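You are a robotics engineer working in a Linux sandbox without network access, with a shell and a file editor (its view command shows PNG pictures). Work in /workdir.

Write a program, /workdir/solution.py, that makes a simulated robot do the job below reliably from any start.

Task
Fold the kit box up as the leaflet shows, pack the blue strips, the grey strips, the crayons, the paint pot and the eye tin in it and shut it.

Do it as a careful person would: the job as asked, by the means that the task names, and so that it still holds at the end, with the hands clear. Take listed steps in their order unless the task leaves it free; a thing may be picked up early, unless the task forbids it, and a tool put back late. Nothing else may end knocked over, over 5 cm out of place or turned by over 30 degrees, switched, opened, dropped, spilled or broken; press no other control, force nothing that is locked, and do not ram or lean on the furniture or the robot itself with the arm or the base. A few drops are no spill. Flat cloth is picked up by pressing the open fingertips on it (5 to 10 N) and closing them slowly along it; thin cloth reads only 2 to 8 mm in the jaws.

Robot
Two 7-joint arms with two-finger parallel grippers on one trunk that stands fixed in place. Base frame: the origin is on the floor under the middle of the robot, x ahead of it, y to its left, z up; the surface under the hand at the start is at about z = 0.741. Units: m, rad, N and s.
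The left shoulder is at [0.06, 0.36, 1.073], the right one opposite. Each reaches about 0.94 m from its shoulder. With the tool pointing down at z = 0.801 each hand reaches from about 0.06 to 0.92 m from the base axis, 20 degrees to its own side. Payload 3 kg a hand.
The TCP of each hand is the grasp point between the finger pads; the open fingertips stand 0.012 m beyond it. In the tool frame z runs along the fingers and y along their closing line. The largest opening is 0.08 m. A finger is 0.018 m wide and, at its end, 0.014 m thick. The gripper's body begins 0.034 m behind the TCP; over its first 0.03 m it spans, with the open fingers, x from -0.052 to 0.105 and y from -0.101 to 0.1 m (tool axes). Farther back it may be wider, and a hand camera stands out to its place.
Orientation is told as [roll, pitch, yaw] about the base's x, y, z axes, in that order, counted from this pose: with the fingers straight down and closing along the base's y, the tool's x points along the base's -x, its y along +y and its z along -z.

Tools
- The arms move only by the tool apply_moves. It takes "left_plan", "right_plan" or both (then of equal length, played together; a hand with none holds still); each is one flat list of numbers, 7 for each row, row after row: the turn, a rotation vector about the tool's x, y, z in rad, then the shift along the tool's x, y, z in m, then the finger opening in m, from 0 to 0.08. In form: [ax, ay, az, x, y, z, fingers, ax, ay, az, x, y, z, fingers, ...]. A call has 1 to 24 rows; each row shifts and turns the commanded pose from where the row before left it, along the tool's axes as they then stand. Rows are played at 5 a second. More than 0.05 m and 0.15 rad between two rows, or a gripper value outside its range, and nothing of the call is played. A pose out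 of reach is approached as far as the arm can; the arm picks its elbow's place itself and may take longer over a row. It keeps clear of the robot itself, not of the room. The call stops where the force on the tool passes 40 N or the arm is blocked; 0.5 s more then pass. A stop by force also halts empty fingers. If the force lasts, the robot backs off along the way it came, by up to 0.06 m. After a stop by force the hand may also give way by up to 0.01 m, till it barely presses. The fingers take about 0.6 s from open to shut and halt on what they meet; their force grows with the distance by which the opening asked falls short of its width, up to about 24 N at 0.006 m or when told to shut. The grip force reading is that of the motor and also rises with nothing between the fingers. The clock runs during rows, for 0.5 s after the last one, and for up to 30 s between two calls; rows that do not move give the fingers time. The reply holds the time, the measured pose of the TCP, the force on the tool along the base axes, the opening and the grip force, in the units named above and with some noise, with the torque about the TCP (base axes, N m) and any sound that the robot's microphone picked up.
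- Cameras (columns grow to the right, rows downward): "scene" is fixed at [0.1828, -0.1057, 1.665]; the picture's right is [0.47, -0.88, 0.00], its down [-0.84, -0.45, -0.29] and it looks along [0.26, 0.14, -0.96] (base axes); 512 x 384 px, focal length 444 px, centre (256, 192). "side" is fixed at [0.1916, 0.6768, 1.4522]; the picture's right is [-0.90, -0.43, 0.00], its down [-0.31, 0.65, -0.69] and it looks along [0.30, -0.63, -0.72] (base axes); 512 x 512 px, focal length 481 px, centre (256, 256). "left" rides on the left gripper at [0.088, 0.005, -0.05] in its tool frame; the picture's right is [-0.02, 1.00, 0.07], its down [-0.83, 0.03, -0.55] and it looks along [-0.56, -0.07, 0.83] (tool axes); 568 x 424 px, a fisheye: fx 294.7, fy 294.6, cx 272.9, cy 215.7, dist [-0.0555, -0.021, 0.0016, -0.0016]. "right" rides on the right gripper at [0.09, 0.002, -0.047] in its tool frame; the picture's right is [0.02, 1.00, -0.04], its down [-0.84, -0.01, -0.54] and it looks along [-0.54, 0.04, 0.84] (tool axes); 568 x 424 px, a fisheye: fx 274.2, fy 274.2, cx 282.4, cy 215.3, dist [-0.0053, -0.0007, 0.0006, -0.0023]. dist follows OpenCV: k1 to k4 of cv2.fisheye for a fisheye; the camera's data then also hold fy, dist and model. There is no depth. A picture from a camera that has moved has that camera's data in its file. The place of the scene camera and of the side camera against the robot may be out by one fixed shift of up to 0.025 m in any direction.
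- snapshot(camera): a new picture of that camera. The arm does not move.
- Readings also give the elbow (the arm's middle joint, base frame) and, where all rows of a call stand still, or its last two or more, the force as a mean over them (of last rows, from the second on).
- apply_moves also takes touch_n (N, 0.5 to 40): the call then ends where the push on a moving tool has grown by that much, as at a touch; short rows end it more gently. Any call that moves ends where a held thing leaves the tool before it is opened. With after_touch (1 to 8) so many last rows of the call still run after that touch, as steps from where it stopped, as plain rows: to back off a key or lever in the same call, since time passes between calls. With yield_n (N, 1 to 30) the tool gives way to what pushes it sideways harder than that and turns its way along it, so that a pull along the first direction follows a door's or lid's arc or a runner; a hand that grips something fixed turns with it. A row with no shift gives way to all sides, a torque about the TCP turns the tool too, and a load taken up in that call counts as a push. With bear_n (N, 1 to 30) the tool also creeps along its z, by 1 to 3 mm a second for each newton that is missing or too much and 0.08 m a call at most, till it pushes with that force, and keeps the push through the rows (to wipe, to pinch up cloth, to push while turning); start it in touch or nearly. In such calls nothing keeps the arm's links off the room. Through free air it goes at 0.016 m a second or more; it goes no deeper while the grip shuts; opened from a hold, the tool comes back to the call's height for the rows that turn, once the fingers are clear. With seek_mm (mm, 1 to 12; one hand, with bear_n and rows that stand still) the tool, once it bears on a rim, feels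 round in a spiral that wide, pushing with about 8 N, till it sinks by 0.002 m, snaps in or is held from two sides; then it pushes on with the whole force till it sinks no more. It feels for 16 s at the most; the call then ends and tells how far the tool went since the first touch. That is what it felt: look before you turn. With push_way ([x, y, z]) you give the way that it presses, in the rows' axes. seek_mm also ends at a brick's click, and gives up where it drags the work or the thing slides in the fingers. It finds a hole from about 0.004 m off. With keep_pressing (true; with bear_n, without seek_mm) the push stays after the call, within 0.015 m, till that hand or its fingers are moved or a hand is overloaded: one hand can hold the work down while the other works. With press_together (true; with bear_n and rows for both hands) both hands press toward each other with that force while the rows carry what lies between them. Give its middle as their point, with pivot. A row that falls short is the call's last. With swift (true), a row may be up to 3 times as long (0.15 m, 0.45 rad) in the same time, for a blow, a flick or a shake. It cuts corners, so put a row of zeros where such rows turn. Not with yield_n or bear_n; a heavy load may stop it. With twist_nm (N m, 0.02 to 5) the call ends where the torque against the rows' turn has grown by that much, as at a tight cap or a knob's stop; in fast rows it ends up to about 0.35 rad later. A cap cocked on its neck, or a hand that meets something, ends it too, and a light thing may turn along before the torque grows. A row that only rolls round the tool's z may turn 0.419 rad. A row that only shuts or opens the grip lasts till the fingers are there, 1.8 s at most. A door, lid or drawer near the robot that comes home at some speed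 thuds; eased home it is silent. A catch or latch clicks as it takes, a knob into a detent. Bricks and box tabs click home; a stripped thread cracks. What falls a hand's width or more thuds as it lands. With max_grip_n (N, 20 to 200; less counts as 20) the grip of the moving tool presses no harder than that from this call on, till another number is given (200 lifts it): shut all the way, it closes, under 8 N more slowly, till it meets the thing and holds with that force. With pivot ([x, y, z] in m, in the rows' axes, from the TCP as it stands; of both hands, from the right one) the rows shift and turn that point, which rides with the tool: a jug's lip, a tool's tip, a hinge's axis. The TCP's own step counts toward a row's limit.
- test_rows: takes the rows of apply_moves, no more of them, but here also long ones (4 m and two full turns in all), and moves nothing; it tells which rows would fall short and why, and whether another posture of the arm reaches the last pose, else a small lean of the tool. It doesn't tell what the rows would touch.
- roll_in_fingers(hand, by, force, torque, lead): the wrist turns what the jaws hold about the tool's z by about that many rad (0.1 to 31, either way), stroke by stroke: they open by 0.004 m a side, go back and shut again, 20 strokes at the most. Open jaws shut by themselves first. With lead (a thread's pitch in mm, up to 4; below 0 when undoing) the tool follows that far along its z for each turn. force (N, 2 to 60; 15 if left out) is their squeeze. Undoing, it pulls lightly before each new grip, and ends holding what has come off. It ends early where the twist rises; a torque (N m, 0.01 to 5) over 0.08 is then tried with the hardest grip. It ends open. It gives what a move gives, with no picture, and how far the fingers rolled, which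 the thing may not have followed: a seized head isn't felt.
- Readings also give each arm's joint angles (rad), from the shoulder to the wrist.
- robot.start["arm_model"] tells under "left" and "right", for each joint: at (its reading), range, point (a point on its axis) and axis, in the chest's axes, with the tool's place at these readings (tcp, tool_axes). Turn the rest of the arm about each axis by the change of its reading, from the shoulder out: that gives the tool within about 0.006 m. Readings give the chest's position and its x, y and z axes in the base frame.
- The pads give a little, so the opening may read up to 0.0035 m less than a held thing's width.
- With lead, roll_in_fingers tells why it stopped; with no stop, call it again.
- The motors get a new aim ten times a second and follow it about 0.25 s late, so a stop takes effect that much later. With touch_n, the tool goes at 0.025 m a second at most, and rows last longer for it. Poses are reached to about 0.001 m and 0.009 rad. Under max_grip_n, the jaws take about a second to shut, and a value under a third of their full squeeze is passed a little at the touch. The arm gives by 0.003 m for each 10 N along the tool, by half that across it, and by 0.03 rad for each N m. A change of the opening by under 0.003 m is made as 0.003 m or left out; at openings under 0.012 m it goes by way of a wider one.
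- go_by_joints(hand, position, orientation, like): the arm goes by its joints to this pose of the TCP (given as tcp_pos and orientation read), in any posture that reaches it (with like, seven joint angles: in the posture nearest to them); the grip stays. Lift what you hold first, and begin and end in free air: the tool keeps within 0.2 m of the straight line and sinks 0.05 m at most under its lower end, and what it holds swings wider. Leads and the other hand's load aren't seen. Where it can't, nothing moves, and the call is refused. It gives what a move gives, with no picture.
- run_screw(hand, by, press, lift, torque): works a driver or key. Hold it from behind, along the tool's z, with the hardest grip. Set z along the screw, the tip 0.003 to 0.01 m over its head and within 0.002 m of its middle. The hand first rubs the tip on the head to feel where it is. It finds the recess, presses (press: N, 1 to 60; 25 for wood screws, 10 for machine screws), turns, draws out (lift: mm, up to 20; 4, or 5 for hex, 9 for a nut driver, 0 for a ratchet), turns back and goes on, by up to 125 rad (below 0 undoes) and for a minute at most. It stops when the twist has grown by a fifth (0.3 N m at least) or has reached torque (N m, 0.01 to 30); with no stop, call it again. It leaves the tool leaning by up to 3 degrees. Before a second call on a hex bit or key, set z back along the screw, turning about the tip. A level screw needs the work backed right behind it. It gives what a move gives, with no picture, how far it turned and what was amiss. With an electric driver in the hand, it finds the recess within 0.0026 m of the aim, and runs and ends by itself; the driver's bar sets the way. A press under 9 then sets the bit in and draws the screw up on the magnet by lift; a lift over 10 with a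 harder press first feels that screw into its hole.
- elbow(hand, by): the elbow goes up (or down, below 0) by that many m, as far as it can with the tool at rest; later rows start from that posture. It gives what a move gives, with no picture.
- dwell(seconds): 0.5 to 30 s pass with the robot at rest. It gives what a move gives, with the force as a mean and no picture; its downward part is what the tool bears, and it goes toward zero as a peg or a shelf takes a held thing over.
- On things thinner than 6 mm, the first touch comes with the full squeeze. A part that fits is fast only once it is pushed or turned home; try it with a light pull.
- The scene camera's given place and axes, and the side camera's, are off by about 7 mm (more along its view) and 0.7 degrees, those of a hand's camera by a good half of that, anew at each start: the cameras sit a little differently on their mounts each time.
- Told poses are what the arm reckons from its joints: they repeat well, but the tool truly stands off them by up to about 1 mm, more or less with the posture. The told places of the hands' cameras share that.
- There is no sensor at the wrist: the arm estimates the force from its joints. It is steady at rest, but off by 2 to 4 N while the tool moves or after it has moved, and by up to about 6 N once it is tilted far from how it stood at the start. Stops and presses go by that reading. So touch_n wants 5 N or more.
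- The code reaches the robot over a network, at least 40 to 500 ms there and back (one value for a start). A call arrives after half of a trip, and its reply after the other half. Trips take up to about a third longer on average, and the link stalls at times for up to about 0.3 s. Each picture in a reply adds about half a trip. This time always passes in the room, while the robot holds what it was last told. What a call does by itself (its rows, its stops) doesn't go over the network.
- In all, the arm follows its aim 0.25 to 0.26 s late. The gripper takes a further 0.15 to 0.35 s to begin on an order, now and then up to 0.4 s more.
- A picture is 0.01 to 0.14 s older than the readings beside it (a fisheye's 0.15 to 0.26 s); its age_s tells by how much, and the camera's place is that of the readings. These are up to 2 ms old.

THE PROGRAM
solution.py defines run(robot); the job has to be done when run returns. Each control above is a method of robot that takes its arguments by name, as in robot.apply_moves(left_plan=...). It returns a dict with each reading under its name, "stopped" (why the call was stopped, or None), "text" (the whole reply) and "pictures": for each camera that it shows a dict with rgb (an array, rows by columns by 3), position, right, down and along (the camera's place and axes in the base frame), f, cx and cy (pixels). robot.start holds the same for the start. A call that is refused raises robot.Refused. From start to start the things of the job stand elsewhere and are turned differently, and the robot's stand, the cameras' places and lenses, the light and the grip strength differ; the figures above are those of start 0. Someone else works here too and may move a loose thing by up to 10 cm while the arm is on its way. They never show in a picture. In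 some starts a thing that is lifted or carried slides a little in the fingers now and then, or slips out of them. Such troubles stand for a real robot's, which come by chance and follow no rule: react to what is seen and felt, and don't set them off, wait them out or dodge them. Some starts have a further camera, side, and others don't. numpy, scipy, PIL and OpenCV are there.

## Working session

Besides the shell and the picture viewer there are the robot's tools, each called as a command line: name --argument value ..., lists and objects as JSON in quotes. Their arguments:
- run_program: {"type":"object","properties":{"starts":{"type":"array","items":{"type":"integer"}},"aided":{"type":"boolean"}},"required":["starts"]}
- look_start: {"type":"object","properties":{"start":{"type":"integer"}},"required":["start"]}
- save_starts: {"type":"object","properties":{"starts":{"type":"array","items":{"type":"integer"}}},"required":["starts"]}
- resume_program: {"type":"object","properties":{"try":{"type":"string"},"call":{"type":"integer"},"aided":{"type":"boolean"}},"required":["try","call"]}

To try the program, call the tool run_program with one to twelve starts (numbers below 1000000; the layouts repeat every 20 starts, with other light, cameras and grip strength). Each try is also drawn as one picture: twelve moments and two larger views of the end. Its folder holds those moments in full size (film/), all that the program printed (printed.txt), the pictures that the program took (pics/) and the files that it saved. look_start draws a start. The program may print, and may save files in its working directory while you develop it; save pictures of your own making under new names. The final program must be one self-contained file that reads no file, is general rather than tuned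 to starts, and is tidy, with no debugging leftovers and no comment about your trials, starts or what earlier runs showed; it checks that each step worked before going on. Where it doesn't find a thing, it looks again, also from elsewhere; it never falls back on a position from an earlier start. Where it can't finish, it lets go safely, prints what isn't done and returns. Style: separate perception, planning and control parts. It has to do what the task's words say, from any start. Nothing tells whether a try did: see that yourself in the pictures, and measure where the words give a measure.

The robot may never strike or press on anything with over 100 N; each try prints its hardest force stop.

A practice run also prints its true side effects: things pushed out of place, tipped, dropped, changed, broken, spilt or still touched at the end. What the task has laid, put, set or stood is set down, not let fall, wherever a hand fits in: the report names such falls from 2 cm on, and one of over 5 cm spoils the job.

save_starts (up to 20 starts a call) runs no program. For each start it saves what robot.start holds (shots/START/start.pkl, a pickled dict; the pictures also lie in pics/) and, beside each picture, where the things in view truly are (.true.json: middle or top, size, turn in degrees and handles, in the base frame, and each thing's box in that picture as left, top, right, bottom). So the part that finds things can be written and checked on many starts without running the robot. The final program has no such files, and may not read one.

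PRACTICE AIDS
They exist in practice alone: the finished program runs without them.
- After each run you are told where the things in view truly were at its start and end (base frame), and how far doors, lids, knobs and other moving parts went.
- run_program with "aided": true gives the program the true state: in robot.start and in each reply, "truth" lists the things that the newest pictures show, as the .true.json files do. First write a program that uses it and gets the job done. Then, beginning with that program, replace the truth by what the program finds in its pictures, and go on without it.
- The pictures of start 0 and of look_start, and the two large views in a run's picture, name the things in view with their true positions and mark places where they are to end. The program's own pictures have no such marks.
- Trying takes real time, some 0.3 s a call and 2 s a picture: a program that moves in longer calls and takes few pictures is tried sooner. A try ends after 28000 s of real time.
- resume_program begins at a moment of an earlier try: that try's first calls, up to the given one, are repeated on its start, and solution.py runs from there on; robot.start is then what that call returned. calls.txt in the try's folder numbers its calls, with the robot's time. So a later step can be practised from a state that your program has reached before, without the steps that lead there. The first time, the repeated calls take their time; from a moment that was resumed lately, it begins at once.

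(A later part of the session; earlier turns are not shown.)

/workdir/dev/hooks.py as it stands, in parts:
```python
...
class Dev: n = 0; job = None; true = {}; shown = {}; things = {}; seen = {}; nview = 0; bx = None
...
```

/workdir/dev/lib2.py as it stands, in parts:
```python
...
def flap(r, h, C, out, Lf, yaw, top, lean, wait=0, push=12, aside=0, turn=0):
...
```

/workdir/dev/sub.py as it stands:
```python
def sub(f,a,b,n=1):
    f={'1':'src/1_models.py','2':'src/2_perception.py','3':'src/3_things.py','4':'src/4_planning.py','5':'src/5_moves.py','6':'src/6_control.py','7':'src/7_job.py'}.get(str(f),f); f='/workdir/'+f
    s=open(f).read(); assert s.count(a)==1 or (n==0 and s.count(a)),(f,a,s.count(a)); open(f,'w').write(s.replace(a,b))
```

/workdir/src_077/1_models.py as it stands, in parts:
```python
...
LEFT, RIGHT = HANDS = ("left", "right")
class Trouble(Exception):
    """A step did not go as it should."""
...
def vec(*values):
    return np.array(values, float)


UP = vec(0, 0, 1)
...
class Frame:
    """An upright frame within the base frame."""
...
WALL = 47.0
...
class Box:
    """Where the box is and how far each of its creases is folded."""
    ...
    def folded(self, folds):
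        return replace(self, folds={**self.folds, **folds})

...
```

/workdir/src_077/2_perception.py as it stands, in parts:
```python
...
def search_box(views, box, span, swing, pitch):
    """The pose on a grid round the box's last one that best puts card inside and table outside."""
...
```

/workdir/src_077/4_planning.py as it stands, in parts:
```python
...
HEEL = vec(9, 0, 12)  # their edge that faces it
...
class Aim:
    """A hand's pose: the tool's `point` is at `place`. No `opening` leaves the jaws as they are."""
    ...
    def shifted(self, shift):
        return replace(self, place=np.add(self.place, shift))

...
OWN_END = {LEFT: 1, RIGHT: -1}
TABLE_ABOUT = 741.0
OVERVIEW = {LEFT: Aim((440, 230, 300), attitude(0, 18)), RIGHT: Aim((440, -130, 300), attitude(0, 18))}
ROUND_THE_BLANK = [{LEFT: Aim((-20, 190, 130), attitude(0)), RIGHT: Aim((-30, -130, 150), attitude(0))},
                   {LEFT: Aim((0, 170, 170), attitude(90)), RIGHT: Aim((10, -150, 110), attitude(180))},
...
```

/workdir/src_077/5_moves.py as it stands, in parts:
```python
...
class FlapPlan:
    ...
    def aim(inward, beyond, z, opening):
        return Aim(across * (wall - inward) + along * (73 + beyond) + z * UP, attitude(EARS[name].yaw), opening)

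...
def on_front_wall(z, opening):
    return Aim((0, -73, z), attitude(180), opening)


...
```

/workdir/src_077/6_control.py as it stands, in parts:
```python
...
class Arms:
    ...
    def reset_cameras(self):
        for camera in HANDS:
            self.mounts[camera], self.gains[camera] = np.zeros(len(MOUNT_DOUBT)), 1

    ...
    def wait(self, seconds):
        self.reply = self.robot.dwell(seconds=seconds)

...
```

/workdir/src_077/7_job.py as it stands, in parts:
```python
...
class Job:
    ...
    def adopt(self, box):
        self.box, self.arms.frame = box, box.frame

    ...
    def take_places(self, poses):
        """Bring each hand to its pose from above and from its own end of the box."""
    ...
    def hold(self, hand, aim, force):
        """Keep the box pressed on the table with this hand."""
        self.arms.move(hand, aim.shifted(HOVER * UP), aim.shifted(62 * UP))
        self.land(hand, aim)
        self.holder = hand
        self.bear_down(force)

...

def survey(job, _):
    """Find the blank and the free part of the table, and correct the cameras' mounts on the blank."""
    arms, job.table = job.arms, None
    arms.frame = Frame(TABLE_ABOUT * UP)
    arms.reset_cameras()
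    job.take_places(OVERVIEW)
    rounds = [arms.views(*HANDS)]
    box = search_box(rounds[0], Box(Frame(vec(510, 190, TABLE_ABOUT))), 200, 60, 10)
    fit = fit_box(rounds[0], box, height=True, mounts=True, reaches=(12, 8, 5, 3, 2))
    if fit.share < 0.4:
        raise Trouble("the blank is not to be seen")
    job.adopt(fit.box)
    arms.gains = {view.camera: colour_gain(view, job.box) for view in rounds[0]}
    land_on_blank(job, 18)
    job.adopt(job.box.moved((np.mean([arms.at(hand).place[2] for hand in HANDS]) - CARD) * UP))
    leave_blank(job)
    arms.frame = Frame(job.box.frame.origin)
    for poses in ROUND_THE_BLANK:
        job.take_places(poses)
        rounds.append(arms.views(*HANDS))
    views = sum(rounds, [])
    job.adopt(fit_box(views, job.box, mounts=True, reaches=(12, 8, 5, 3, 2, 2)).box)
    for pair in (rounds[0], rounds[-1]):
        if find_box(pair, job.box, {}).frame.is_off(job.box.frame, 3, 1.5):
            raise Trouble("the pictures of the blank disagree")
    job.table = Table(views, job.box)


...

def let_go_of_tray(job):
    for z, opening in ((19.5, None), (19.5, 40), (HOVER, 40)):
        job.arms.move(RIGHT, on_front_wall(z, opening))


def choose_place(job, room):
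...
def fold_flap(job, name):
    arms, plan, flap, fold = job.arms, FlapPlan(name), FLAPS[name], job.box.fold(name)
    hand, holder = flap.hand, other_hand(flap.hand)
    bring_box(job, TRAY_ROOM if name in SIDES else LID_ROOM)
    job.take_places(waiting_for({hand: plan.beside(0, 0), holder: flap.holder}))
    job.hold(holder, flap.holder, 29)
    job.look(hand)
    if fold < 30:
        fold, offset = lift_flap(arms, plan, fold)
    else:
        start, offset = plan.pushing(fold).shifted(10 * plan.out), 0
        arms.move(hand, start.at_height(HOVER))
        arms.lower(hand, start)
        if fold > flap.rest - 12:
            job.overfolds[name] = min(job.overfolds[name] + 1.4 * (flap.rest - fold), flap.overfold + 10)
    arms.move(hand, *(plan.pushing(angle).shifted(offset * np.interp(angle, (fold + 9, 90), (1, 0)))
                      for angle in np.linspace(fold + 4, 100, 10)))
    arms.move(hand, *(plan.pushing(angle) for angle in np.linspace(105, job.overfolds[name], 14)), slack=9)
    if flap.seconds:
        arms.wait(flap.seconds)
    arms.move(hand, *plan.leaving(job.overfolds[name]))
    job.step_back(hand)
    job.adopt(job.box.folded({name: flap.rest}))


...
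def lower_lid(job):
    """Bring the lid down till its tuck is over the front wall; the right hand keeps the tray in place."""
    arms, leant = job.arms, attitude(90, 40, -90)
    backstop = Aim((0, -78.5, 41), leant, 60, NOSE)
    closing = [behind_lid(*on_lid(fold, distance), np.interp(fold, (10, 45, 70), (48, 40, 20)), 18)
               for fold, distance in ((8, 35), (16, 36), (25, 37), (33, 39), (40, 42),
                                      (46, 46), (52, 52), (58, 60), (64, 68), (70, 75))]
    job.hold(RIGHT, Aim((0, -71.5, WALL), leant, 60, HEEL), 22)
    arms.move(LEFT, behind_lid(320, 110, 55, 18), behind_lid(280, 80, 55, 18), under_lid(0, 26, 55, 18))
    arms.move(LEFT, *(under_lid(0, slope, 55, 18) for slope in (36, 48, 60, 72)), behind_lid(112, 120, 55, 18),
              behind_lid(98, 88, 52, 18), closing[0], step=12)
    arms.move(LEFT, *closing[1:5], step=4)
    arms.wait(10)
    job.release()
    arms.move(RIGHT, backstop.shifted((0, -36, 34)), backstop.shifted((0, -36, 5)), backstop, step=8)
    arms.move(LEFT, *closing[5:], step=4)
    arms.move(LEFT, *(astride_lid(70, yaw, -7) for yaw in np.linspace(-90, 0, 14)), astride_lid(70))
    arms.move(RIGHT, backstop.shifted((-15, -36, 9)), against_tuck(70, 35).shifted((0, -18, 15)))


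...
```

```bash
cd /workdir/dev && python3 - <<'E'
from sub import sub
sub(7,"Aim((0, -71.5, WALL), leant, 60, HEEL), 22)","Aim((0, -73, WALL), leant, 60, HEEL), 16)")
sub(7,"job.hold(holder, flap.holder, 29)","job.hold(holder, flap.holder, 27)")
sub(7,'''    let_go_of_tray(job)
    job.adopt(job.box.folded({"back wall": 40}))
''','''    let_go_of_tray(job)
    job.adopt(job.box.folded({"back wall": 40}))
    job.hold(RIGHT, on_front_wall(WALL, 0), 20)  # seats the tabs again, on which the tray has hung
    arms.wait(5)
''')
sub(7,'''def survey(job, _):
    """Find the blank and the free part of the table, and correct the cameras' mounts on the blank."""
    arms, job.table = job.arms, None
    arms.frame = Frame(TABLE_ABOUT * UP)
    arms.reset_cameras()
    job.take_places(OVERVIEW)
    rounds = [arms.views(*HANDS)]
    box = search_box(rounds[0], Box(Frame(vec(510, 190, TABLE_ABOUT))), 200, 60, 10)
    fit = fit_box(rounds[0], box, height=True, mounts=True, reaches=(12, 8, 5, 3, 2))
    if fit.share < 0.4:
        raise Trouble("the blank is not to be seen")
    job.adopt(fit.box)
''','''def find_blank(job):
    """Search the table for the blank from one place after another; return the pictures that show it."""
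    arms = job.arms
    arms.frame = Frame(TABLE_ABOUT * UP)
    for shift in ((0, 0, 0), (40, 80, -70), (40, -40, -70)):
        arms.reset_cameras()
        job.take_places({hand: aim.shifted(shift) for hand, aim in OVERVIEW.items()})
        views = arms.views(*HANDS)
        box = search_box(views, Box(Frame(MIDDLE_OF_SEARCH)), 200, 60, 10)
        fit = fit_box(views, box, height=True, mounts=True, reaches=(12, 8, 5, 3, 2))
        if fit.share > 0.4:
            job.adopt(fit.box)
            return views
    raise Trouble("the blank is not to be seen")


def survey(job, _):
    """Find the blank and the free part of the table, and correct the cameras' mounts on the blank."""
    arms, rounds = job.arms, [find_blank(job)]
''')
sub(4,'''TABLE_ABOUT = 741.0
''','''TABLE_ABOUT = 741.0
MIDDLE_OF_SEARCH = vec(510, 190, TABLE_ABOUT)
''')
E
cd ..; ./mk final; cat > dev/force2.py <<'E'
_fb = fit_box; _first = []
def fit_box(views, box, creases=(), **kw):
    f = _fb(views, box, creases, **kw)
    if kw.get('height') and len(_first) < int(abs(Dev.things['kit box']['centre'][0]) * 1000) % 3:
        _first.append(1); return f._replace(share=0)
    return f
E
./mk with=force2
```

```text
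unused set() [] long []
```

run_program --starts '[100,102,110,112,114,115,116,117,118,119]' --aided true

```text
start 100: the program ran to its end; ended at 1324 s after 662 calls; force stops 1, the hardest at 40 N; side effects: none; picture: runs/078_start100/film.png
truly, at the start (base frame, m): kit box middle [0.48, 0.16, 0.742], turned 0.0 degrees; blue strips middle [0.534, -0.163, 0.757], turned 83.0 degrees; kit box inside top [0.48, 0.162, 0.744], turned 0.0 degrees; grey strips middle [0.601, -0.14, 0.757], turned 68.0 degrees; crayons middle [0.418, -0.084, 0.757], turned 76.0 degrees; paint pot middle [0.501, -0.069, 0.766], turned 143.0 degrees; eye tin middle [0.451, -0.168, 0.759], turned 137.0 degrees; box leaflet middle [0.786, 0.21, 0.873], turned -90.0 degrees; kit box right back ear middle [0.586, 0.26, 0.742], turned to 0.0 degrees (shut 90.0, open 0.0); kit box right side middle [0.585, 0.16, 0.742], turned to 0.0 degrees (shut 90.0, open 0.0); kit box right lid wing middle [0.576, 0.358, 0.742], turned to 0.0 degrees (shut 90.0, open 0.0); kit box back wall middle [0.481, 0.261, 0.742], turned to -0.0 degrees (shut 90.0, open 0.0); packing board middle [0.502, -0.128, 0.745], turned -106.0 degrees; kit box lid middle [0.481, 0.356, 0.742], turned to 0.0 degrees (shut 90.0, open 0.0); kit box right front ear middle [0.585, 0.058, 0.742], turned to -0.0 degrees (shut 90.0, open 0.0); kit box front wall middle [0.48, 0.06, 0.742], turned to -0.0 degrees (shut 90.0, open 0.0)
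truly, at the end (base frame, m): kit box middle [0.456, 0.206, 0.742], turned 1.0 degrees; blue strips middle [0.404, 0.206, 0.753], turned 91.0 degrees; kit box inside top [0.456, 0.208, 0.744], turned 1.0 degrees; grey strips middle [0.456, 0.207, 0.753], turned 90.0 degrees; crayons middle [0.43, 0.185, 0.77], turned -179.0 degrees; paint pot middle [0.503, 0.226, 0.762], turned -146.0 degrees; eye tin middle [0.429, 0.235, 0.772], turned 118.0 degrees; kit box wall top middle [0.457, 0.133, 0.789], turned to 89.6 degrees (shut 90.0, open 0.0); kit box front wall middle [0.457, 0.129, 0.766], turned to 89.4 degrees (shut 90.0, open 0.0); kit box lid flap middle [0.457, 0.141, 0.772], turned to 87.6 degrees (shut 90.0, open 0.0); kit box inner wall middle [0.457, 0.136, 0.766], turned to 89.5 degrees (shut 90.0, open 0.0); kit box back wall middle [0.456, 0.284, 0.766], turned to 87.2 degrees (shut 90.0, open 0.0); kit box left front ear middle [0.404, 0.132, 0.766], turned to 89.6 degrees (shut 90.0, open 0.0); kit box right front ear middle [0.51, 0.133, 0.766], turned to 89.6 degrees (shut 90.0, open 0.0); kit box left back ear middle [0.4, 0.279, 0.766], turned to 89.4 degrees (shut 90.0, open 0.0); kit box right back ear middle [0.511, 0.28, 0.766], turned to 89.4 degrees (shut 90.0, open 0.0)
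truly, parts that move: kit box right back ear turns from 90 (shut) to 0 (open) degrees: 0 at the start, -25 to 164.8 on the way, 89.4 at the end; kit box right side turns from 90 (shut) to 0 (open) degrees: 0 at the start, 0 to 145 on the way, 89.2 at the end; kit box right lid wing turns from 90 (shut) to 0 (open) degrees: 0 at the start, 0 to 160 on the way, 91.9 at the end; kit box back wall turns from 90 (shut) to 0 (open) degrees: -0 at the start, -0.9 to 90.6 on the way, 87.2 at the end; kit box lid turns from 90 (shut) to 0 (open) degrees: 0 at the start, -2.4 to 91.9 on the way, 91.8 at the end; kit box right front ear turns from 90 (shut) to 0 (open) degrees: -0 at the start, -11.5 to 162.2 on the way, 89.6 at the end; kit box front wall turns from 90 (shut) to 0 (open) degrees: -0 at the start, -0 to 90.6 on the way, 89.4 at the end; kit box left back ear turns from 90 (shut) to 0 (open) degrees: 0 at the start, -11.4 to 163 on the way, 89.4 at the end

start 102: the program ran to its end; ended at 1408 s after 649 calls; force stops 0; side effects: none; picture: runs/078_start102/film.png
truly, at the start (base frame, m): kit box middle [0.527, 0.152, 0.751], turned -10.0 degrees; blue strips middle [0.553, -0.154, 0.767], turned 101.0 degrees; kit box inside top [0.527, 0.154, 0.753], turned -10.0 degrees; grey strips middle [0.485, -0.168, 0.767], turned 86.0 degrees; crayons middle [0.363, -0.182, 0.766], turned -89.0 degrees; paint pot middle [0.432, -0.142, 0.775], turned 117.0 degrees; eye tin middle [0.421, -0.23, 0.769], turned -18.0 degrees; kit box back wall middle [0.544, 0.251, 0.751], turned to -0.0 degrees (shut 90.0, open 0.0); kit box left back ear middle [0.44, 0.268, 0.751], turned to 0.0 degrees (shut 90.0, open 0.0); kit box left side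 middle [0.423, 0.17, 0.751], turned to 0.0 degrees (shut 90.0, open 0.0); kit box right back ear middle [0.647, 0.233, 0.751], turned to 0.0 degrees (shut 90.0, open 0.0); kit box lid middle [0.56, 0.345, 0.751], turned to 0.0 degrees (shut 90.0, open 0.0); kit box right side middle [0.631, 0.135, 0.751], turned to 0.0 degrees (shut 90.0, open 0.0); box leaflet middle [0.766, 0.12, 0.882], turned -99.0 degrees; kit box left lid wing middle [0.467, 0.364, 0.751], turned to 0.0 degrees (shut 90.0, open 0.0); kit box front wall middle [0.51, 0.053, 0.751], turned to -0.0 degrees (shut 90.0, open 0.0)
truly, at the end (base frame, m): kit box middle [0.448, 0.162, 0.751], turned 0.0 degrees; blue strips middle [0.398, 0.164, 0.762], turned 90.0 degrees; kit box inside top [0.448, 0.164, 0.753], turned 0.0 degrees; grey strips middle [0.449, 0.163, 0.762], turned 90.0 degrees; crayons middle [0.427, 0.142, 0.781], turned 0.0 degrees; paint pot middle [0.495, 0.182, 0.77], turned -173.0 degrees; eye tin middle [0.423, 0.191, 0.783], turned -38.0 degrees; kit box wall top middle [0.448, 0.089, 0.798], turned to 90.6 degrees (shut 90.0, open 0.0); kit box front wall middle [0.448, 0.086, 0.775], turned to 89.4 degrees (shut 90.0, open 0.0); kit box lid flap middle [0.448, 0.097, 0.782], turned to 87.9 degrees (shut 90.0, open 0.0); kit box inner wall middle [0.448, 0.093, 0.775], turned to 88.6 degrees (shut 90.0, open 0.0); kit box back wall middle [0.448, 0.24, 0.775], turned to 87.2 degrees (shut 90.0, open 0.0); kit box right front ear middle [0.501, 0.089, 0.775], turned to 89.6 degrees (shut 90.0, open 0.0); kit box left front ear middle [0.395, 0.089, 0.775], turned to 89.6 degrees (shut 90.0, open 0.0); kit box right back ear middle [0.503, 0.236, 0.775], turned to 89.4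 degrees (shut 90.0, open 0.0); kit box left back ear middle [0.393, 0.236, 0.775], turned to 89.4 degrees (shut 90.0, open 0.0)
truly, parts that move: kit box back wall turns from 90 (shut) to 0 (open) degrees: -0 at the start, -1.5 to 90.6 on the way, 87.2 at the end; kit box left back ear turns from 90 (shut) to 0 (open) degrees: 0 at the start, -11.7 to 166.9 on the way, 89.4 at the end; kit box left side turns from 90 (shut) to 0 (open) degrees: 0 at the start, 0 to 145.1 on the way, 89.4 at the end; kit box right back ear turns from 90 (shut) to 0 (open) degrees: 0 at the start, -26.4 to 163.5 on the way, 89.4 at the end; kit box lid turns from 90 (shut) to 0 (open) degrees: 0 at the start, -3.2 to 91.5 on the way, 91.5 at the end; kit box right side turns from 90 (shut) to 0 (open) degrees: 0 at the start, 0 to 145.5 on the way, 89.3 at the end; kit box left lid wing turns from 90 (shut) to 0 (open) degrees: 0 at the start, 0 to 159.7 on the way, 91.9 at the end; kit box front wall turns from 90 (shut) to 0 (open) degrees: -0 at the start, -0 to 90.6 on the way, 89.4 at the end

start 110: the program ran to its end; ended at 1416 s after 648 calls; force stops 0; side effects: none; picture: runs/078_start110/film.png
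truly, at the start (base frame, m): kit box middle [0.49, 0.268, 0.733], turned 7.0 degrees; blue strips middle [0.528, -0.089, 0.749], turned -101.0 degrees; kit box inside top [0.49, 0.27, 0.734], turned 7.0 degrees; grey strips middle [0.582, -0.079, 0.749], turned -98.0 degrees; crayons middle [0.402, -0.04, 0.749], turned 81.0 degrees; paint pot middle [0.467, -0.005, 0.758], turned 5.0 degrees; eye tin middle [0.466, -0.082, 0.75], turned 67.0 degrees; box leaflet middle [0.741, 0.297, 0.864], turned -92.0 degrees; kit box right back ear middle [0.582, 0.381, 0.733], turned to 0.0 degrees (shut 90.0, open 0.0); kit box right side middle [0.594, 0.282, 0.733], turned to 0.0 degrees (shut 90.0, open 0.0); kit box back wall middle [0.477, 0.368, 0.733], turned to -0.0 degrees (shut 90.0, open 0.0); kit box right lid wing middle [0.559, 0.477, 0.733], turned to 0.0 degrees (shut 90.0, open 0.0); kit box lid middle [0.465, 0.462, 0.733], turned to 0.0 degrees (shut 90.0, open 0.0); kit box right front ear middle [0.607, 0.18, 0.733], turned to -0.0 degrees (shut 90.0, open 0.0); kit box front wall middle [0.503, 0.169, 0.733], turned to -0.0 degrees (shut 90.0, open 0.0); kit box left back ear middle [0.373, 0.354, 0.733], turned to 0.0 degrees (shut 90.0, open 0.0)
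truly, at the end (base frame, m): kit box middle [0.444, 0.248, 0.733], turned -8.0 degrees; blue strips middle [0.394, 0.255, 0.743], turned -98.0 degrees; kit box inside top [0.444, 0.249, 0.734], turned -8.0 degrees; grey strips middle [0.448, 0.246, 0.743], turned -98.0 degrees; crayons middle [0.416, 0.23, 0.762], turned 172.0 degrees; paint pot middle [0.491, 0.257, 0.753], turned 68.0 degrees; eye tin middle [0.424, 0.28, 0.763], turned 39.0 degrees; kit box wall top middle [0.433, 0.175, 0.78], turned to 89.0 degrees (shut 90.0, open 0.0); kit box front wall middle [0.433, 0.172, 0.757], turned to 89.4 degrees (shut 90.0, open 0.0); kit box lid flap middle [0.435, 0.183, 0.764], turned to 87.9 degrees (shut 90.0, open 0.0); kit box inner wall middle [0.434, 0.179, 0.757], turned to 90.2 degrees (shut 90.0, open 0.0); kit box back wall middle [0.454, 0.325, 0.757], turned to 87.2 degrees (shut 90.0, open 0.0); kit box right front ear middle [0.486, 0.168, 0.757], turned to 89.6 degrees (shut 90.0, open 0.0); kit box left front ear middle [0.381, 0.182, 0.757], turned to 89.6 degrees (shut 90.0, open 0.0); kit box right back ear middle [0.509, 0.313, 0.757], turned to 89.4 degrees (shut 90.0, open 0.0); kit box left back ear middle [0.399, 0.328, 0.757], turned to 89.4 degrees (shut 90.0, open 0.0)
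truly, parts that move: kit box right back ear turns from 90 (shut) to 0 (open) degrees: 0 at the start, -27.9 to 163.2 on the way, 89.4 at the end; kit box right side turns from 90 (shut) to 0 (open) degrees: 0 at the start, 0 to 146.2 on the way, 89.2 at the end; kit box back wall turns from 90 (shut) to 0 (open) degrees: -0 at the start, -1.7 to 90.6 on the way, 87.2 at the end; kit box right lid wing turns from 90 (shut) to 0 (open) degrees: 0 at the start, 0 to 160.2 on the way, 92.5 at the end; kit box lid turns from 90 (shut) to 0 (open) degrees: 0 at the start, -3.6 to 91.5 on the way, 91.4 at the end; kit box right front ear turns from 90 (shut) to 0 (open) degrees: -0 at the start, -13.3 to 162.3 on the way, 89.6 at the end; kit box front wall turns from 90 (shut) to 0 (open) degrees: -0 at the start, -0 to 90.6 on the way, 89.4 at the end; kit box left back ear turns from 90 (shut) to 0 (open) degrees: 0 at the start, -13.2 to 163.6 on the way, 89.4 at the end

start 112: the program ran to its end; ended at 1489 s after 639 calls; force stops 0; side effects: none; picture: runs/078_start112/film.png
truly, at the start (base frame, m): kit box middle [0.501, 0.116, 0.74], turned -11.0 degrees; blue strips middle [0.527, -0.198, 0.755], turned 84.0 degrees; kit box inside top [0.501, 0.118, 0.741], turned -11.0 degrees; grey strips middle [0.594, -0.193, 0.755], turned -107.0 degrees; crayons middle [0.415, -0.164, 0.755], turned 79.0 degrees; paint pot middle [0.476, -0.14, 0.762], turned 115.0 degrees; eye tin middle [0.471, -0.215, 0.757], turned -175.0 degrees; kit box front wall middle [0.481, 0.018, 0.74], turned to -0.0 degrees (shut 90.0, open 0.0); kit box wall top middle [0.476, -0.009, 0.74], turned to -0.0 degrees (shut 90.0, open 0.0); kit box left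 side middle [0.398, 0.137, 0.74], turned to 0.0 degrees (shut 90.0, open 0.0); kit box inner wall middle [0.471, -0.035, 0.74], turned to 0.0 degrees (shut 90.0, open 0.0); kit box left front ear middle [0.378, 0.036, 0.74], turned to -0.0 degrees (shut 90.0, open 0.0); kit box right side middle [0.604, 0.096, 0.74], turned to 0.0 degrees (shut 90.0, open 0.0); kit box right front ear middle [0.584, -0.005, 0.74], turned to -0.0 degrees (shut 90.0, open 0.0); kit box back wall middle [0.52, 0.214, 0.74], turned to -0.0 degrees (shut 90.0, open 0.0); kit box left back ear middle [0.417, 0.234, 0.74], turned to 0.0 degrees (shut 90.0, open 0.0)
truly, at the end (base frame, m): kit box middle [0.47, 0.147, 0.74], turned 0.0 degrees; blue strips middle [0.421, 0.148, 0.75], turned 90.0 degrees; kit box inside top [0.47, 0.148, 0.741], turned 0.0 degrees; grey strips middle [0.475, 0.147, 0.75], turned -90.0 degrees; crayons middle [0.442, 0.124, 0.768], turned -180.0 degrees; paint pot middle [0.516, 0.166, 0.757], turned -172.0 degrees; eye tin middle [0.447, 0.175, 0.77], turned 165.0 degrees; kit box wall top middle [0.47, 0.073, 0.787], turned to 90.2 degrees (shut 90.0, open 0.0); kit box front wall middle [0.47, 0.07, 0.763], turned to 89.4 degrees (shut 90.0, open 0.0); kit box lid flap middle [0.47, 0.082, 0.772], turned to 88.2 degrees (shut 90.0, open 0.0); kit box inner wall middle [0.47, 0.077, 0.763], turned to 88.9 degrees (shut 90.0, open 0.0); kit box back wall middle [0.47, 0.225, 0.763], turned to 87.2 degrees (shut 90.0, open 0.0); kit box right front ear middle [0.522, 0.073, 0.763], turned to 89.6 degrees (shut 90.0, open 0.0); kit box left front ear middle [0.417, 0.074, 0.763], turned to 89.6 degrees (shut 90.0, open 0.0); kit box right back ear middle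 [0.526, 0.22, 0.763], turned to 89.4 degrees (shut 90.0, open 0.0); kit box left back ear middle [0.415, 0.221, 0.763], turned to 89.4 degrees (shut 90.0, open 0.0)
truly, parts that move: kit box front wall turns from 90 (shut) to 0 (open) degrees: -0 at the start, -0 to 90.6 on the way, 89.4 at the end; kit box wall top turns from 90 (shut) to 0 (open) degrees: -0 at the start, -0 to 97.7 on the way, 90.2 at the end; kit box left side turns from 90 (shut) to 0 (open) degrees: 0 at the start, 0 to 145.3 on the way, 89.3 at the end; kit box inner wall turns from 90 (shut) to 0 (open) degrees: 0 at the start, 0 to 106.7 on the way, 88.9 at the end; kit box left front ear turns from 90 (shut) to 0 (open) degrees: -0 at the start, -25.8 to 161.9 on the way, 89.6 at the end; kit box right side turns from 90 (shut) to 0 (open) degrees: 0 at the start, 0 to 146 on the way, 89.3 at the end; kit box right front ear turns from 90 (shut) to 0 (open) degrees: -0 at the start, -13.3 to 161.3 on the way, 89.6 at the end; kit box back wall turns from 90 (shut) to 0 (open) degrees: -0 at the start, -1.3 to 90.6 on the way, 87.2 at the end

start 114: the program ran to its end; ended at 1417 s after 629 calls; force stops 0; side effects: none; picture: runs/078_start114/film.png
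truly, at the start (base frame, m): kit box middle [0.513, 0.161, 0.747], turned -6.0 degrees; blue strips middle [0.559, -0.136, 0.763], turned 94.0 degrees; kit box inside top [0.513, 0.162, 0.748], turned -6.0 degrees; grey strips middle [0.502, -0.151, 0.763], turned 97.0 degrees; crayons middle [0.37, -0.206, 0.762], turned -72.0 degrees; paint pot middle [0.413, -0.164, 0.772], turned -22.0 degrees; eye tin middle [0.454, -0.202, 0.765], turned -120.0 degrees; packing board middle [0.466, -0.18, 0.75], turned -75.0 degrees; kit box back wall middle [0.524, 0.26, 0.747], turned to -0.0 degrees (shut 90.0, open 0.0); kit box right side middle [0.618, 0.15, 0.747], turned to 0.0 degrees (shut 90.0, open 0.0); kit box right back ear middle [0.628, 0.249, 0.747], turned to 0.0 degrees (shut 90.0, open 0.0); box leaflet middle [0.808, 0.135, 0.878], turned -83.0 degrees; kit box inner wall middle [0.497, 0.008, 0.747], turned to 0.0 degrees (shut 90.0, open 0.0); kit box front wall middle [0.503, 0.061, 0.747], turned to -0.0 degrees (shut 90.0, open 0.0); kit box lid middle [0.534, 0.355, 0.747], turned to 0.0 degrees (shut 90.0, open 0.0); kit box right lid wing middle [0.628, 0.348, 0.747], turned to 0.0 degrees (shut 90.0, open 0.0)
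truly, at the end (base frame, m): kit box middle [0.463, 0.157, 0.747], turned 0.0 degrees; blue strips middle [0.414, 0.158, 0.758], turned 90.0 degrees; kit box inside top [0.463, 0.158, 0.748], turned 0.0 degrees; grey strips middle [0.467, 0.158, 0.758], turned 90.0 degrees; crayons middle [0.44, 0.136, 0.776], turned 0.0 degrees; paint pot middle [0.512, 0.177, 0.767], turned 48.0 degrees; eye tin middle [0.44, 0.186, 0.778], turned -140.0 degrees; kit box wall top middle [0.464, 0.083, 0.794], turned to 88.4 degrees (shut 90.0, open 0.0); kit box front wall middle [0.464, 0.08, 0.771], turned to 89.4 degrees (shut 90.0, open 0.0); kit box lid flap middle [0.464, 0.091, 0.777], turned to 87.4 degrees (shut 90.0, open 0.0); kit box inner wall middle [0.464, 0.087, 0.771], turned to 90.8 degrees (shut 90.0, open 0.0); kit box back wall middle [0.463, 0.234, 0.771], turned to 87.3 degrees (shut 90.0, open 0.0); kit box right front ear middle [0.516, 0.083, 0.771], turned to 89.6 degrees (shut 90.0, open 0.0); kit box left front ear middle [0.411, 0.083, 0.771], turned to 89.6 degrees (shut 90.0, open 0.0); kit box right back ear middle [0.519, 0.23, 0.771], turned to 89.4 degrees (shut 90.0, open 0.0); kit box left back ear middle [0.408, 0.23, 0.771], turned to 89.4 degrees (shut 90.0, open 0.0)
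truly, parts that move: kit box back wall turns from 90 (shut) to 0 (open) degrees: -0 at the start, -0.3 to 90.6 on the way, 87.3 at the end; kit box right side turns from 90 (shut) to 0 (open) degrees: 0 at the start, 0 to 145.3 on the way, 89.2 at the end; kit box right back ear turns from 90 (shut) to 0 (open) degrees: 0 at the start, -25.8 to 162.2 on the way, 89.4 at the end; kit box inner wall turns from 90 (shut) to 0 (open) degrees: 0 at the start, 0 to 109.1 on the way, 90.8 at the end; kit box front wall turns from 90 (shut) to 0 (open) degrees: -0 at the start, -0 to 90.5 on the way, 89.4 at the end; kit box lid turns from 90 (shut) to 0 (open) degrees: 0 at the start, -0.8 to 92 on the way, 92 at the end; kit box right lid wing turns from 90 (shut) to 0 (open) degrees: 0 at the start, 0 to 159.9 on the way, 92.4 at the end; kit box left back ear turns from 90 (shut) to 0 (open) degrees: 0 at the start, -12.2 to 164.7 on the way, 89.4 at the end

start 115: the program ran to its end; ended at 1322 s after 644 calls; force stops 0; side effects: none; picture: runs/078_start115/film.png
truly, at the start (base frame, m): kit box middle [0.577, 0.156, 0.738], turned 14.0 degrees; blue strips middle [0.602, -0.141, 0.754], turned -99.0 degrees; kit box inside top [0.576, 0.157, 0.74], turned 14.0 degrees; grey strips middle [0.666, -0.134, 0.754], turned -80.0 degrees; crayons middle [0.482, -0.14, 0.753], turned 93.0 degrees; paint pot middle [0.54, -0.11, 0.761], turned 63.0 degrees; eye tin middle [0.545, -0.176, 0.755], turned 141.0 degrees; kit box back wall middle [0.553, 0.253, 0.738], turned to -0.0 degrees (shut 90.0, open 0.0); kit box left side middle [0.475, 0.13, 0.738], turned to 0.0 degrees (shut 90.0, open 0.0); kit box front wall middle [0.601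, 0.058, 0.738], turned to -0.0 degrees (shut 90.0, open 0.0); kit box right side middle [0.679, 0.181, 0.738], turned to 0.0 degrees (shut 90.0, open 0.0); kit box wall top middle [0.607, 0.032, 0.738], turned to -0.0 degrees (shut 90.0, open 0.0); kit box left back ear middle [0.451, 0.227, 0.738], turned to 0.0 degrees (shut 90.0, open 0.0); kit box right back ear middle [0.655, 0.278, 0.738], turned to 0.0 degrees (shut 90.0, open 0.0); kit box left front ear middle [0.5, 0.031, 0.738], turned to -0.0 degrees (shut 90.0, open 0.0); kit box right front ear middle [0.703, 0.081, 0.738], turned to -0.0 degrees (shut 90.0, open 0.0)
truly, at the end (base frame, m): kit box middle [0.485, 0.182, 0.738], turned 0.0 degrees; blue strips middle [0.435, 0.185, 0.749], turned -90.0 degrees; kit box inside top [0.485, 0.184, 0.74], turned 0.0 degrees; grey strips middle [0.489, 0.186, 0.749], turned -90.0 degrees; crayons middle [0.466, 0.164, 0.767], turned 179.0 degrees; paint pot middle [0.53, 0.202, 0.756], turned 135.0 degrees; eye tin middle [0.461, 0.213, 0.768], turned 120.0 degrees; kit box wall top middle [0.485, 0.109, 0.785], turned to 88.5 degrees (shut 90.0, open 0.0); kit box front wall middle [0.485, 0.105, 0.762], turned to 89.4 degrees (shut 90.0, open 0.0); kit box lid flap middle [0.485, 0.117, 0.769], turned to 87.7 degrees (shut 90.0, open 0.0); kit box inner wall middle [0.485, 0.113, 0.762], turned to 90.6 degrees (shut 90.0, open 0.0); kit box back wall middle [0.485, 0.26, 0.762], turned to 87.2 degrees (shut 90.0, open 0.0); kit box right front ear middle [0.537, 0.109, 0.762], turned to 89.6 degrees (shut 90.0, open 0.0); kit box left front ear middle [0.432, 0.109, 0.762], turned to 89.6 degrees (shut 90.0, open 0.0); kit box right back ear middle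 [0.54, 0.256, 0.762], turned to 89.4 degrees (shut 90.0, open 0.0); kit box left back ear middle [0.429, 0.256, 0.762], turned to 89.4 degrees (shut 90.0, open 0.0)
truly, parts that move: kit box back wall turns from 90 (shut) to 0 (open) degrees: -0 at the start, -0.5 to 90.6 on the way, 87.2 at the end; kit box left side turns from 90 (shut) to 0 (open) degrees: 0 at the start, 0 to 144.2 on the way, 89.2 at the end; kit box front wall turns from 90 (shut) to 0 (open) degrees: -0 at the start, -0 to 90.6 on the way, 89.4 at the end; kit box right side turns from 90 (shut) to 0 (open) degrees: 0 at the start, 0 to 145.5 on the way, 89.2 at the end; kit box wall top turns from 90 (shut) to 0 (open) degrees: -0 at the start, -0 to 97.8 on the way, 88.5 at the end; kit box left back ear turns from 90 (shut) to 0 (open) degrees: 0 at the start, -10.1 to 162.6 on the way, 89.4 at the end; kit box right back ear turns from 90 (shut) to 0 (open) degrees: 0 at the start, -26.5 to 162.5 on the way, 89.4 at the end; kit box left front ear turns from 90 (shut) to 0 (open) degrees: -0 at the start, -22.9 to 162.7 on the way, 89.6 at the end

start 116: the program ran to its end; ended at 1497 s after 667 calls; force stops 1, the hardest at 40 N; side effects: none; picture: runs/078_start116/film.png
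truly, at the start (base frame, m): kit box middle [0.501, 0.221, 0.736], turned 27.0 degrees; blue strips middle [0.535, -0.115, 0.751], turned 106.0 degrees; kit box inside top [0.5, 0.223, 0.738], turned 27.0 degrees; grey strips middle [0.484, -0.13, 0.751], turned -84.0 degrees; crayons middle [0.355, -0.136, 0.752], turned 90.0 degrees; paint pot middle [0.418, -0.068, 0.759], turned 173.0 degrees; eye tin middle [0.412, -0.158, 0.752], turned -179.0 degrees; box leaflet middle [0.778, 0.164, 0.867], turned -91.0 degrees; kit box right front ear middle [0.64, 0.176, 0.736], turned to -0.0 degrees (shut 90.0, open 0.0); kit box right side middle [0.595, 0.268, 0.736], turned to 0.0 degrees (shut 90.0, open 0.0); kit box front wall middle [0.545, 0.131, 0.736], turned to -0.0 degrees (shut 90.0, open 0.0); kit box wall top middle [0.557, 0.107, 0.736], turned to -0.0 degrees (shut 90.0, open 0.0); kit box inner wall middle [0.569, 0.084, 0.736], turned to 0.0 degrees (shut 90.0, open 0.0); kit box right back ear middle [0.55, 0.357, 0.736], turned to 0.0 degrees (shut 90.0, open 0.0); kit box back wall middle [0.456, 0.311, 0.736], turned to -0.0 degrees (shut 90.0, open 0.0); kit box left front ear middle [0.452, 0.083, 0.736], turned to -0.0 degrees (shut 90.0, open 0.0)
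truly, at the end (base frame, m): kit box middle [0.453, 0.192, 0.736], turned 0.0 degrees; blue strips middle [0.404, 0.192, 0.746], turned 90.0 degrees; kit box inside top [0.453, 0.193, 0.738], turned 0.0 degrees; grey strips middle [0.458, 0.192, 0.746], turned -90.0 degrees; crayons middle [0.43, 0.172, 0.764], turned -179.0 degrees; paint pot middle [0.499, 0.211, 0.754], turned -117.0 degrees; eye tin middle [0.431, 0.221, 0.765], turned 161.0 degrees; kit box wall top middle [0.453, 0.118, 0.784], turned to 82.0 degrees (shut 90.0, open 0.0); kit box front wall middle [0.453, 0.115, 0.76], turned to 89.4 degrees (shut 90.0, open 0.0); kit box lid flap middle [0.453, 0.126, 0.768], turned to 88.0 degrees (shut 90.0, open 0.0); kit box inner wall middle [0.453, 0.122, 0.761], turned to 97.1 degrees (shut 90.0, open 0.0); kit box back wall middle [0.454, 0.269, 0.76], turned to 87.2 degrees (shut 90.0, open 0.0); kit box right front ear middle [0.506, 0.118, 0.76], turned to 89.6 degrees (shut 90.0, open 0.0); kit box left front ear middle [0.401, 0.118, 0.76], turned to 89.6 degrees (shut 90.0, open 0.0); kit box right back ear middle [0.509, 0.265, 0.76], turned to 89.4 degrees (shut 90.0, open 0.0); kit box left back ear middle [0.398, 0.265, 0.76], turned to 89.4 degrees (shut 90.0, open 0.0)
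truly, parts that move: kit box right front ear turns from 90 (shut) to 0 (open) degrees: -0 at the start, -13.2 to 161.8 on the way, 89.6 at the end; kit box right side turns from 90 (shut) to 0 (open) degrees: 0 at the start, 0 to 146.2 on the way, 89.2 at the end; kit box front wall turns from 90 (shut) to 0 (open) degrees: -0 at the start, -0 to 90.6 on the way, 89.4 at the end; kit box wall top turns from 90 (shut) to 0 (open) degrees: -0 at the start, -0 to 89.3 on the way, 82 at the end; kit box inner wall turns from 90 (shut) to 0 (open) degrees: 0 at the start, 0 to 129.5 on the way, 97.1 at the end; kit box right back ear turns from 90 (shut) to 0 (open) degrees: 0 at the start, -27.9 to 162.6 on the way, 89.4 at the end; kit box back wall turns from 90 (shut) to 0 (open) degrees: -0 at the start, -0.8 to 90.6 on the way, 87.2 at the end; kit box left front ear turns from 90 (shut) to 0 (open) degrees: -0 at the start, -25.9 to 163 on the way, 89.6 at the end

start 117: the program ran to its end; ended at 1338 s after 657 calls; force stops 0; side effects: none; picture: runs/078_start117/film.png
truly, at the start (base frame, m): kit box middle [0.482, 0.195, 0.748], turned -1.0 degrees; blue strips middle [0.55, -0.159, 0.763], turned -67.0 degrees; kit box inside top [0.482, 0.197, 0.749], turned -1.0 degrees; grey strips middle [0.629, -0.147, 0.763], turned 81.0 degrees; crayons middle [0.421, -0.092, 0.763], turned 56.0 degrees; paint pot middle [0.504, -0.073, 0.77], turned 164.0 degrees; eye tin middle [0.459, -0.163, 0.766], turned -179.0 degrees; box leaflet middle [0.784, 0.208, 0.879], turned -79.0 degrees; kit box right side middle [0.587, 0.193, 0.748], turned to 0.0 degrees (shut 90.0, open 0.0); kit box right front ear middle [0.585, 0.091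, 0.748], turned to -0.0 degrees (shut 90.0, open 0.0); kit box right back ear middle [0.589, 0.293, 0.748], turned to 0.0 degrees (shut 90.0, open 0.0); kit box front wall middle [0.48, 0.095, 0.748], turned to -0.0 degrees (shut 90.0, open 0.0); kit box wall top middle [0.48, 0.068, 0.748], turned to -0.0 degrees (shut 90.0, open 0.0); kit box inner wall middle [0.479, 0.042, 0.748], turned to 0.0 degrees (shut 90.0, open 0.0); kit box back wall middle [0.484, 0.296, 0.748], turned to -0.0 degrees (shut 90.0, open 0.0); kit box right lid wing middle [0.581, 0.392, 0.748], turned to 0.0 degrees (shut 90.0, open 0.0)
truly, at the end (base frame, m): kit box middle [0.456, 0.206, 0.748], turned 0.0 degrees; blue strips middle [0.404, 0.208, 0.759], turned -90.0 degrees; kit box inside top [0.456, 0.208, 0.749], turned 0.0 degrees; grey strips middle [0.458, 0.208, 0.759], turned 90.0 degrees; crayons middle [0.428, 0.184, 0.776], turned -180.0 degrees; paint pot middle [0.501, 0.226, 0.765], turned -126.0 degrees; eye tin middle [0.432, 0.236, 0.779], turned 161.0 degrees; kit box wall top middle [0.456, 0.132, 0.795], turned to 88.5 degrees (shut 90.0, open 0.0); kit box front wall middle [0.456, 0.129, 0.772], turned to 89.4 degrees (shut 90.0, open 0.0); kit box lid flap middle [0.456, 0.141, 0.778], turned to 87.7 degrees (shut 90.0, open 0.0); kit box inner wall middle [0.456, 0.136, 0.772], turned to 90.6 degrees (shut 90.0, open 0.0); kit box back wall middle [0.456, 0.284, 0.772], turned to 87.2 degrees (shut 90.0, open 0.0); kit box left front ear middle [0.403, 0.132, 0.772], turned to 89.6 degrees (shut 90.0, open 0.0); kit box right front ear middle [0.509, 0.133, 0.772], turned to 89.6 degrees (shut 90.0, open 0.0); kit box left back ear middle [0.4, 0.279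, 0.772], turned to 89.4 degrees (shut 90.0, open 0.0); kit box right back ear middle [0.511, 0.28, 0.772], turned to 89.4 degrees (shut 90.0, open 0.0)
truly, parts that move: kit box right side turns from 90 (shut) to 0 (open) degrees: 0 at the start, 0 to 145.7 on the way, 89.2 at the end; kit box right front ear turns from 90 (shut) to 0 (open) degrees: -0 at the start, -12.5 to 164.7 on the way, 89.6 at the end; kit box right back ear turns from 90 (shut) to 0 (open) degrees: 0 at the start, -26.8 to 163.8 on the way, 89.4 at the end; kit box front wall turns from 90 (shut) to 0 (open) degrees: -0 at the start, -0 to 90.6 on the way, 89.4 at the end; kit box wall top turns from 90 (shut) to 0 (open) degrees: -0 at the start, -0 to 97.8 on the way, 88.5 at the end; kit box inner wall turns from 90 (shut) to 0 (open) degrees: 0 at the start, 0 to 107.5 on the way, 90.6 at the end; kit box back wall turns from 90 (shut) to 0 (open) degrees: -0 at the start, -1.1 to 90.6 on the way, 87.2 at the end; kit box right lid wing turns from 90 (shut) to 0 (open) degrees: 0 at the start, 0 to 161.4 on the way, 92.5 at the end

start 118: the program ran to its end; ended at 1330 s after 641 calls; force stops 0; side effects: none; picture: runs/078_start118/film.png
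truly, at the start (base frame, m): kit box middle [0.461, 0.216, 0.749], turned 13.0 degrees; blue strips middle [0.5, -0.119, 0.765], turned 101.0 degrees; kit box inside top [0.46, 0.218, 0.751], turned 13.0 degrees; grey strips middle [0.549, -0.069, 0.765], turned 111.0 degrees; crayons middle [0.372, -0.12, 0.765], turned 88.0 degrees; paint pot middle [0.43, -0.09, 0.772], turned -47.0 degrees; eye tin middle [0.454, -0.166, 0.766], turned -179.0 degrees; box leaflet middle [0.757, 0.283, 0.88], turned -93.0 degrees; kit box right side middle [0.563, 0.24, 0.749], turned to 0.0 degrees (shut 90.0, open 0.0); kit box right back ear middle [0.541, 0.337, 0.749], turned to 0.0 degrees (shut 90.0, open 0.0); kit box right front ear middle [0.586, 0.14, 0.749], turned to -0.0 degrees (shut 90.0, open 0.0); kit box back wall middle [0.438, 0.314, 0.749], turned to -0.0 degrees (shut 90.0, open 0.0); kit box front wall middle [0.483, 0.119, 0.749], turned to -0.0 degrees (shut 90.0, open 0.0); packing board middle [0.468, -0.106, 0.752], turned -74.0 degrees; kit box wall top middle [0.489, 0.092, 0.749], turned to -0.0 degrees (shut 90.0, open 0.0); kit box right lid wing middle [0.509, 0.431, 0.749], turned to 0.0 degrees (shut 90.0, open 0.0)
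truly, at the end (base frame, m): kit box middle [0.456, 0.211, 0.749], turned 3.0 degrees; blue strips middle [0.408, 0.209, 0.76], turned 93.0 degrees; kit box inside top [0.456, 0.213, 0.751], turned 3.0 degrees; grey strips middle [0.463, 0.212, 0.76], turned 92.0 degrees; crayons middle [0.435, 0.188, 0.779], turned -177.0 degrees; paint pot middle [0.505, 0.232, 0.767], turned 25.0 degrees; eye tin middle [0.434, 0.237, 0.78], turned 164.0 degrees; kit box wall top middle [0.46, 0.138, 0.796], turned to 87.9 degrees (shut 90.0, open 0.0); kit box front wall middle [0.46, 0.135, 0.773], turned to 89.4 degrees (shut 90.0, open 0.0); kit box inner wall middle [0.46, 0.142, 0.773], turned to 91.2 degrees (shut 90.0, open 0.0); kit box lid flap middle [0.46, 0.146, 0.776], turned to 86.6 degrees (shut 90.0, open 0.0); kit box back wall middle [0.451, 0.289, 0.773], turned to 87.3 degrees (shut 90.0, open 0.0); kit box right front ear middle [0.513, 0.141, 0.773], turned to 89.6 degrees (shut 90.0, open 0.0); kit box left front ear middle [0.408, 0.135, 0.773], turned to 89.6 degrees (shut 90.0, open 0.0); kit box left back ear middle [0.396, 0.281, 0.773], turned to 89.4 degrees (shut 90.0, open 0.0); kit box right back ear middle [0.507, 0.288, 0.773], turned to 89.4 degrees (shut 90.0, open 0.0)
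truly, parts that move: kit box right side turns from 90 (shut) to 0 (open) degrees: 0 at the start, 0 to 145.8 on the way, 89.2 at the end; kit box right back ear turns from 90 (shut) to 0 (open) degrees: 0 at the start, -27.1 to 162.2 on the way, 89.4 at the end; kit box right front ear turns from 90 (shut) to 0 (open) degrees: -0 at the start, -12.7 to 162.7 on the way, 89.6 at the end; kit box back wall turns from 90 (shut) to 0 (open) degrees: -0 at the start, -0.6 to 90.6 on the way, 87.3 at the end; kit box front wall turns from 90 (shut) to 0 (open) degrees: -0 at the start, -0 to 90.6 on the way, 89.4 at the end; kit box wall top turns from 90 (shut) to 0 (open) degrees: -0 at the start, -0 to 97.8 on the way, 87.9 at the end; kit box right lid wing turns from 90 (shut) to 0 (open) degrees: 0 at the start, 0 to 160.8 on the way, 92.5 at the end; kit box left side turns from 90 (shut) to 0 (open) degrees: 0 at the start, 0 to 145.4 on the way, 89.2 at the end

start 119: the program ran to its end; ended at 1468 s after 660 calls; force stops 0; side effects: none; picture: runs/078_start119/film.png
truly, at the start (base frame, m): kit box middle [0.498, 0.215, 0.749], turned 34.0 degrees; blue strips middle [0.603, -0.098, 0.766], turned 97.0 degrees; kit box inside top [0.497, 0.216, 0.75], turned 34.0 degrees; grey strips middle [0.554, -0.1, 0.766], turned 89.0 degrees; crayons middle [0.432, -0.121, 0.765], turned 83.0 degrees; paint pot middle [0.489, -0.059, 0.775], turned -169.0 degrees; eye tin middle [0.487, -0.17, 0.767], turned -83.0 degrees; box leaflet middle [0.779, 0.24, 0.88], turned -72.0 degrees; kit box right side middle [0.585, 0.274, 0.749], turned to 0.0 degrees (shut 90.0, open 0.0); kit box right back ear middle [0.529, 0.356, 0.749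], turned to 0.0 degrees (shut 90.0, open 0.0); kit box right front ear middle [0.643, 0.189, 0.749], turned to -0.0 degrees (shut 90.0, open 0.0); packing board middle [0.521, -0.118, 0.752], turned -94.0 degrees; kit box back wall middle [0.442, 0.298, 0.749], turned to -0.0 degrees (shut 90.0, open 0.0); kit box right lid wing middle [0.466, 0.432, 0.749], turned to 0.0 degrees (shut 90.0, open 0.0); kit box front wall middle [0.555, 0.132, 0.749], turned to -0.0 degrees (shut 90.0, open 0.0); kit box wall top middle [0.57, 0.11, 0.749], turned to -0.0 degrees (shut 90.0, open 0.0)
truly, at the end (base frame, m): kit box middle [0.453, 0.202, 0.749], turned 2.0 degrees; blue strips middle [0.403, 0.198, 0.76], turned 92.0 degrees; kit box inside top [0.453, 0.203, 0.75], turned 2.0 degrees; grey strips middle [0.455, 0.203, 0.76], turned 93.0 degrees; crayons middle [0.431, 0.181, 0.779], turned -177.0 degrees; paint pot middle [0.497, 0.227, 0.769], turned -97.0 degrees; eye tin middle [0.427, 0.23, 0.78], turned -100.0 degrees; kit box wall top middle [0.456, 0.128, 0.796], turned to 83.4 degrees (shut 90.0, open 0.0); kit box front wall middle [0.456, 0.125, 0.773], turned to 89.4 degrees (shut 90.0, open 0.0); kit box lid flap middle [0.456, 0.136, 0.781], turned to 88.2 degrees (shut 90.0, open 0.0); kit box inner wall middle [0.456, 0.132, 0.774], turned to 95.7 degrees (shut 90.0, open 0.0); kit box back wall middle [0.45, 0.279, 0.773], turned to 87.2 degrees (shut 90.0, open 0.0); kit box right front ear middle [0.508, 0.13, 0.773], turned to 89.6 degrees (shut 90.0, open 0.0); kit box left front ear middle [0.403, 0.126, 0.773], turned to 89.6 degrees (shut 90.0, open 0.0); kit box right back ear middle [0.505, 0.277, 0.773], turned to 89.4 degrees (shut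 90.0, open 0.0); kit box left back ear middle [0.394, 0.273, 0.773], turned to 89.4 degrees (shut 90.0, open 0.0)
truly, parts that move: kit box right side turns from 90 (shut) to 0 (open) degrees: 0 at the start, 0 to 145.5 on the way, 89.2 at the end; kit box right back ear turns from 90 (shut) to 0 (open) degrees: 0 at the start, -26.3 to 162.6 on the way, 89.4 at the end; kit box right front ear turns from 90 (shut) to 0 (open) degrees: -0 at the start, -12.3 to 162.7 on the way, 89.6 at the end; kit box back wall turns from 90 (shut) to 0 (open) degrees: -0 at the start, -1.7 to 90.6 on the way, 87.2 at the end; kit box right lid wing turns from 90 (shut) to 0 (open) degrees: 0 at the start, 0 to 159.7 on the way, 91.9 at the end; kit box front wall turns from 90 (shut) to 0 (open) degrees: -0 at the start, -0 to 90.6 on the way, 89.4 at the end; kit box wall top turns from 90 (shut) to 0 (open) degrees: -0 at the start, -0 to 88.9 on the way, 83.4 at the end; kit box left side turns from 90 (shut) to 0 (open) degrees: 0 at the start, 0 to 145.6 on the way, 89.1 at the end
```

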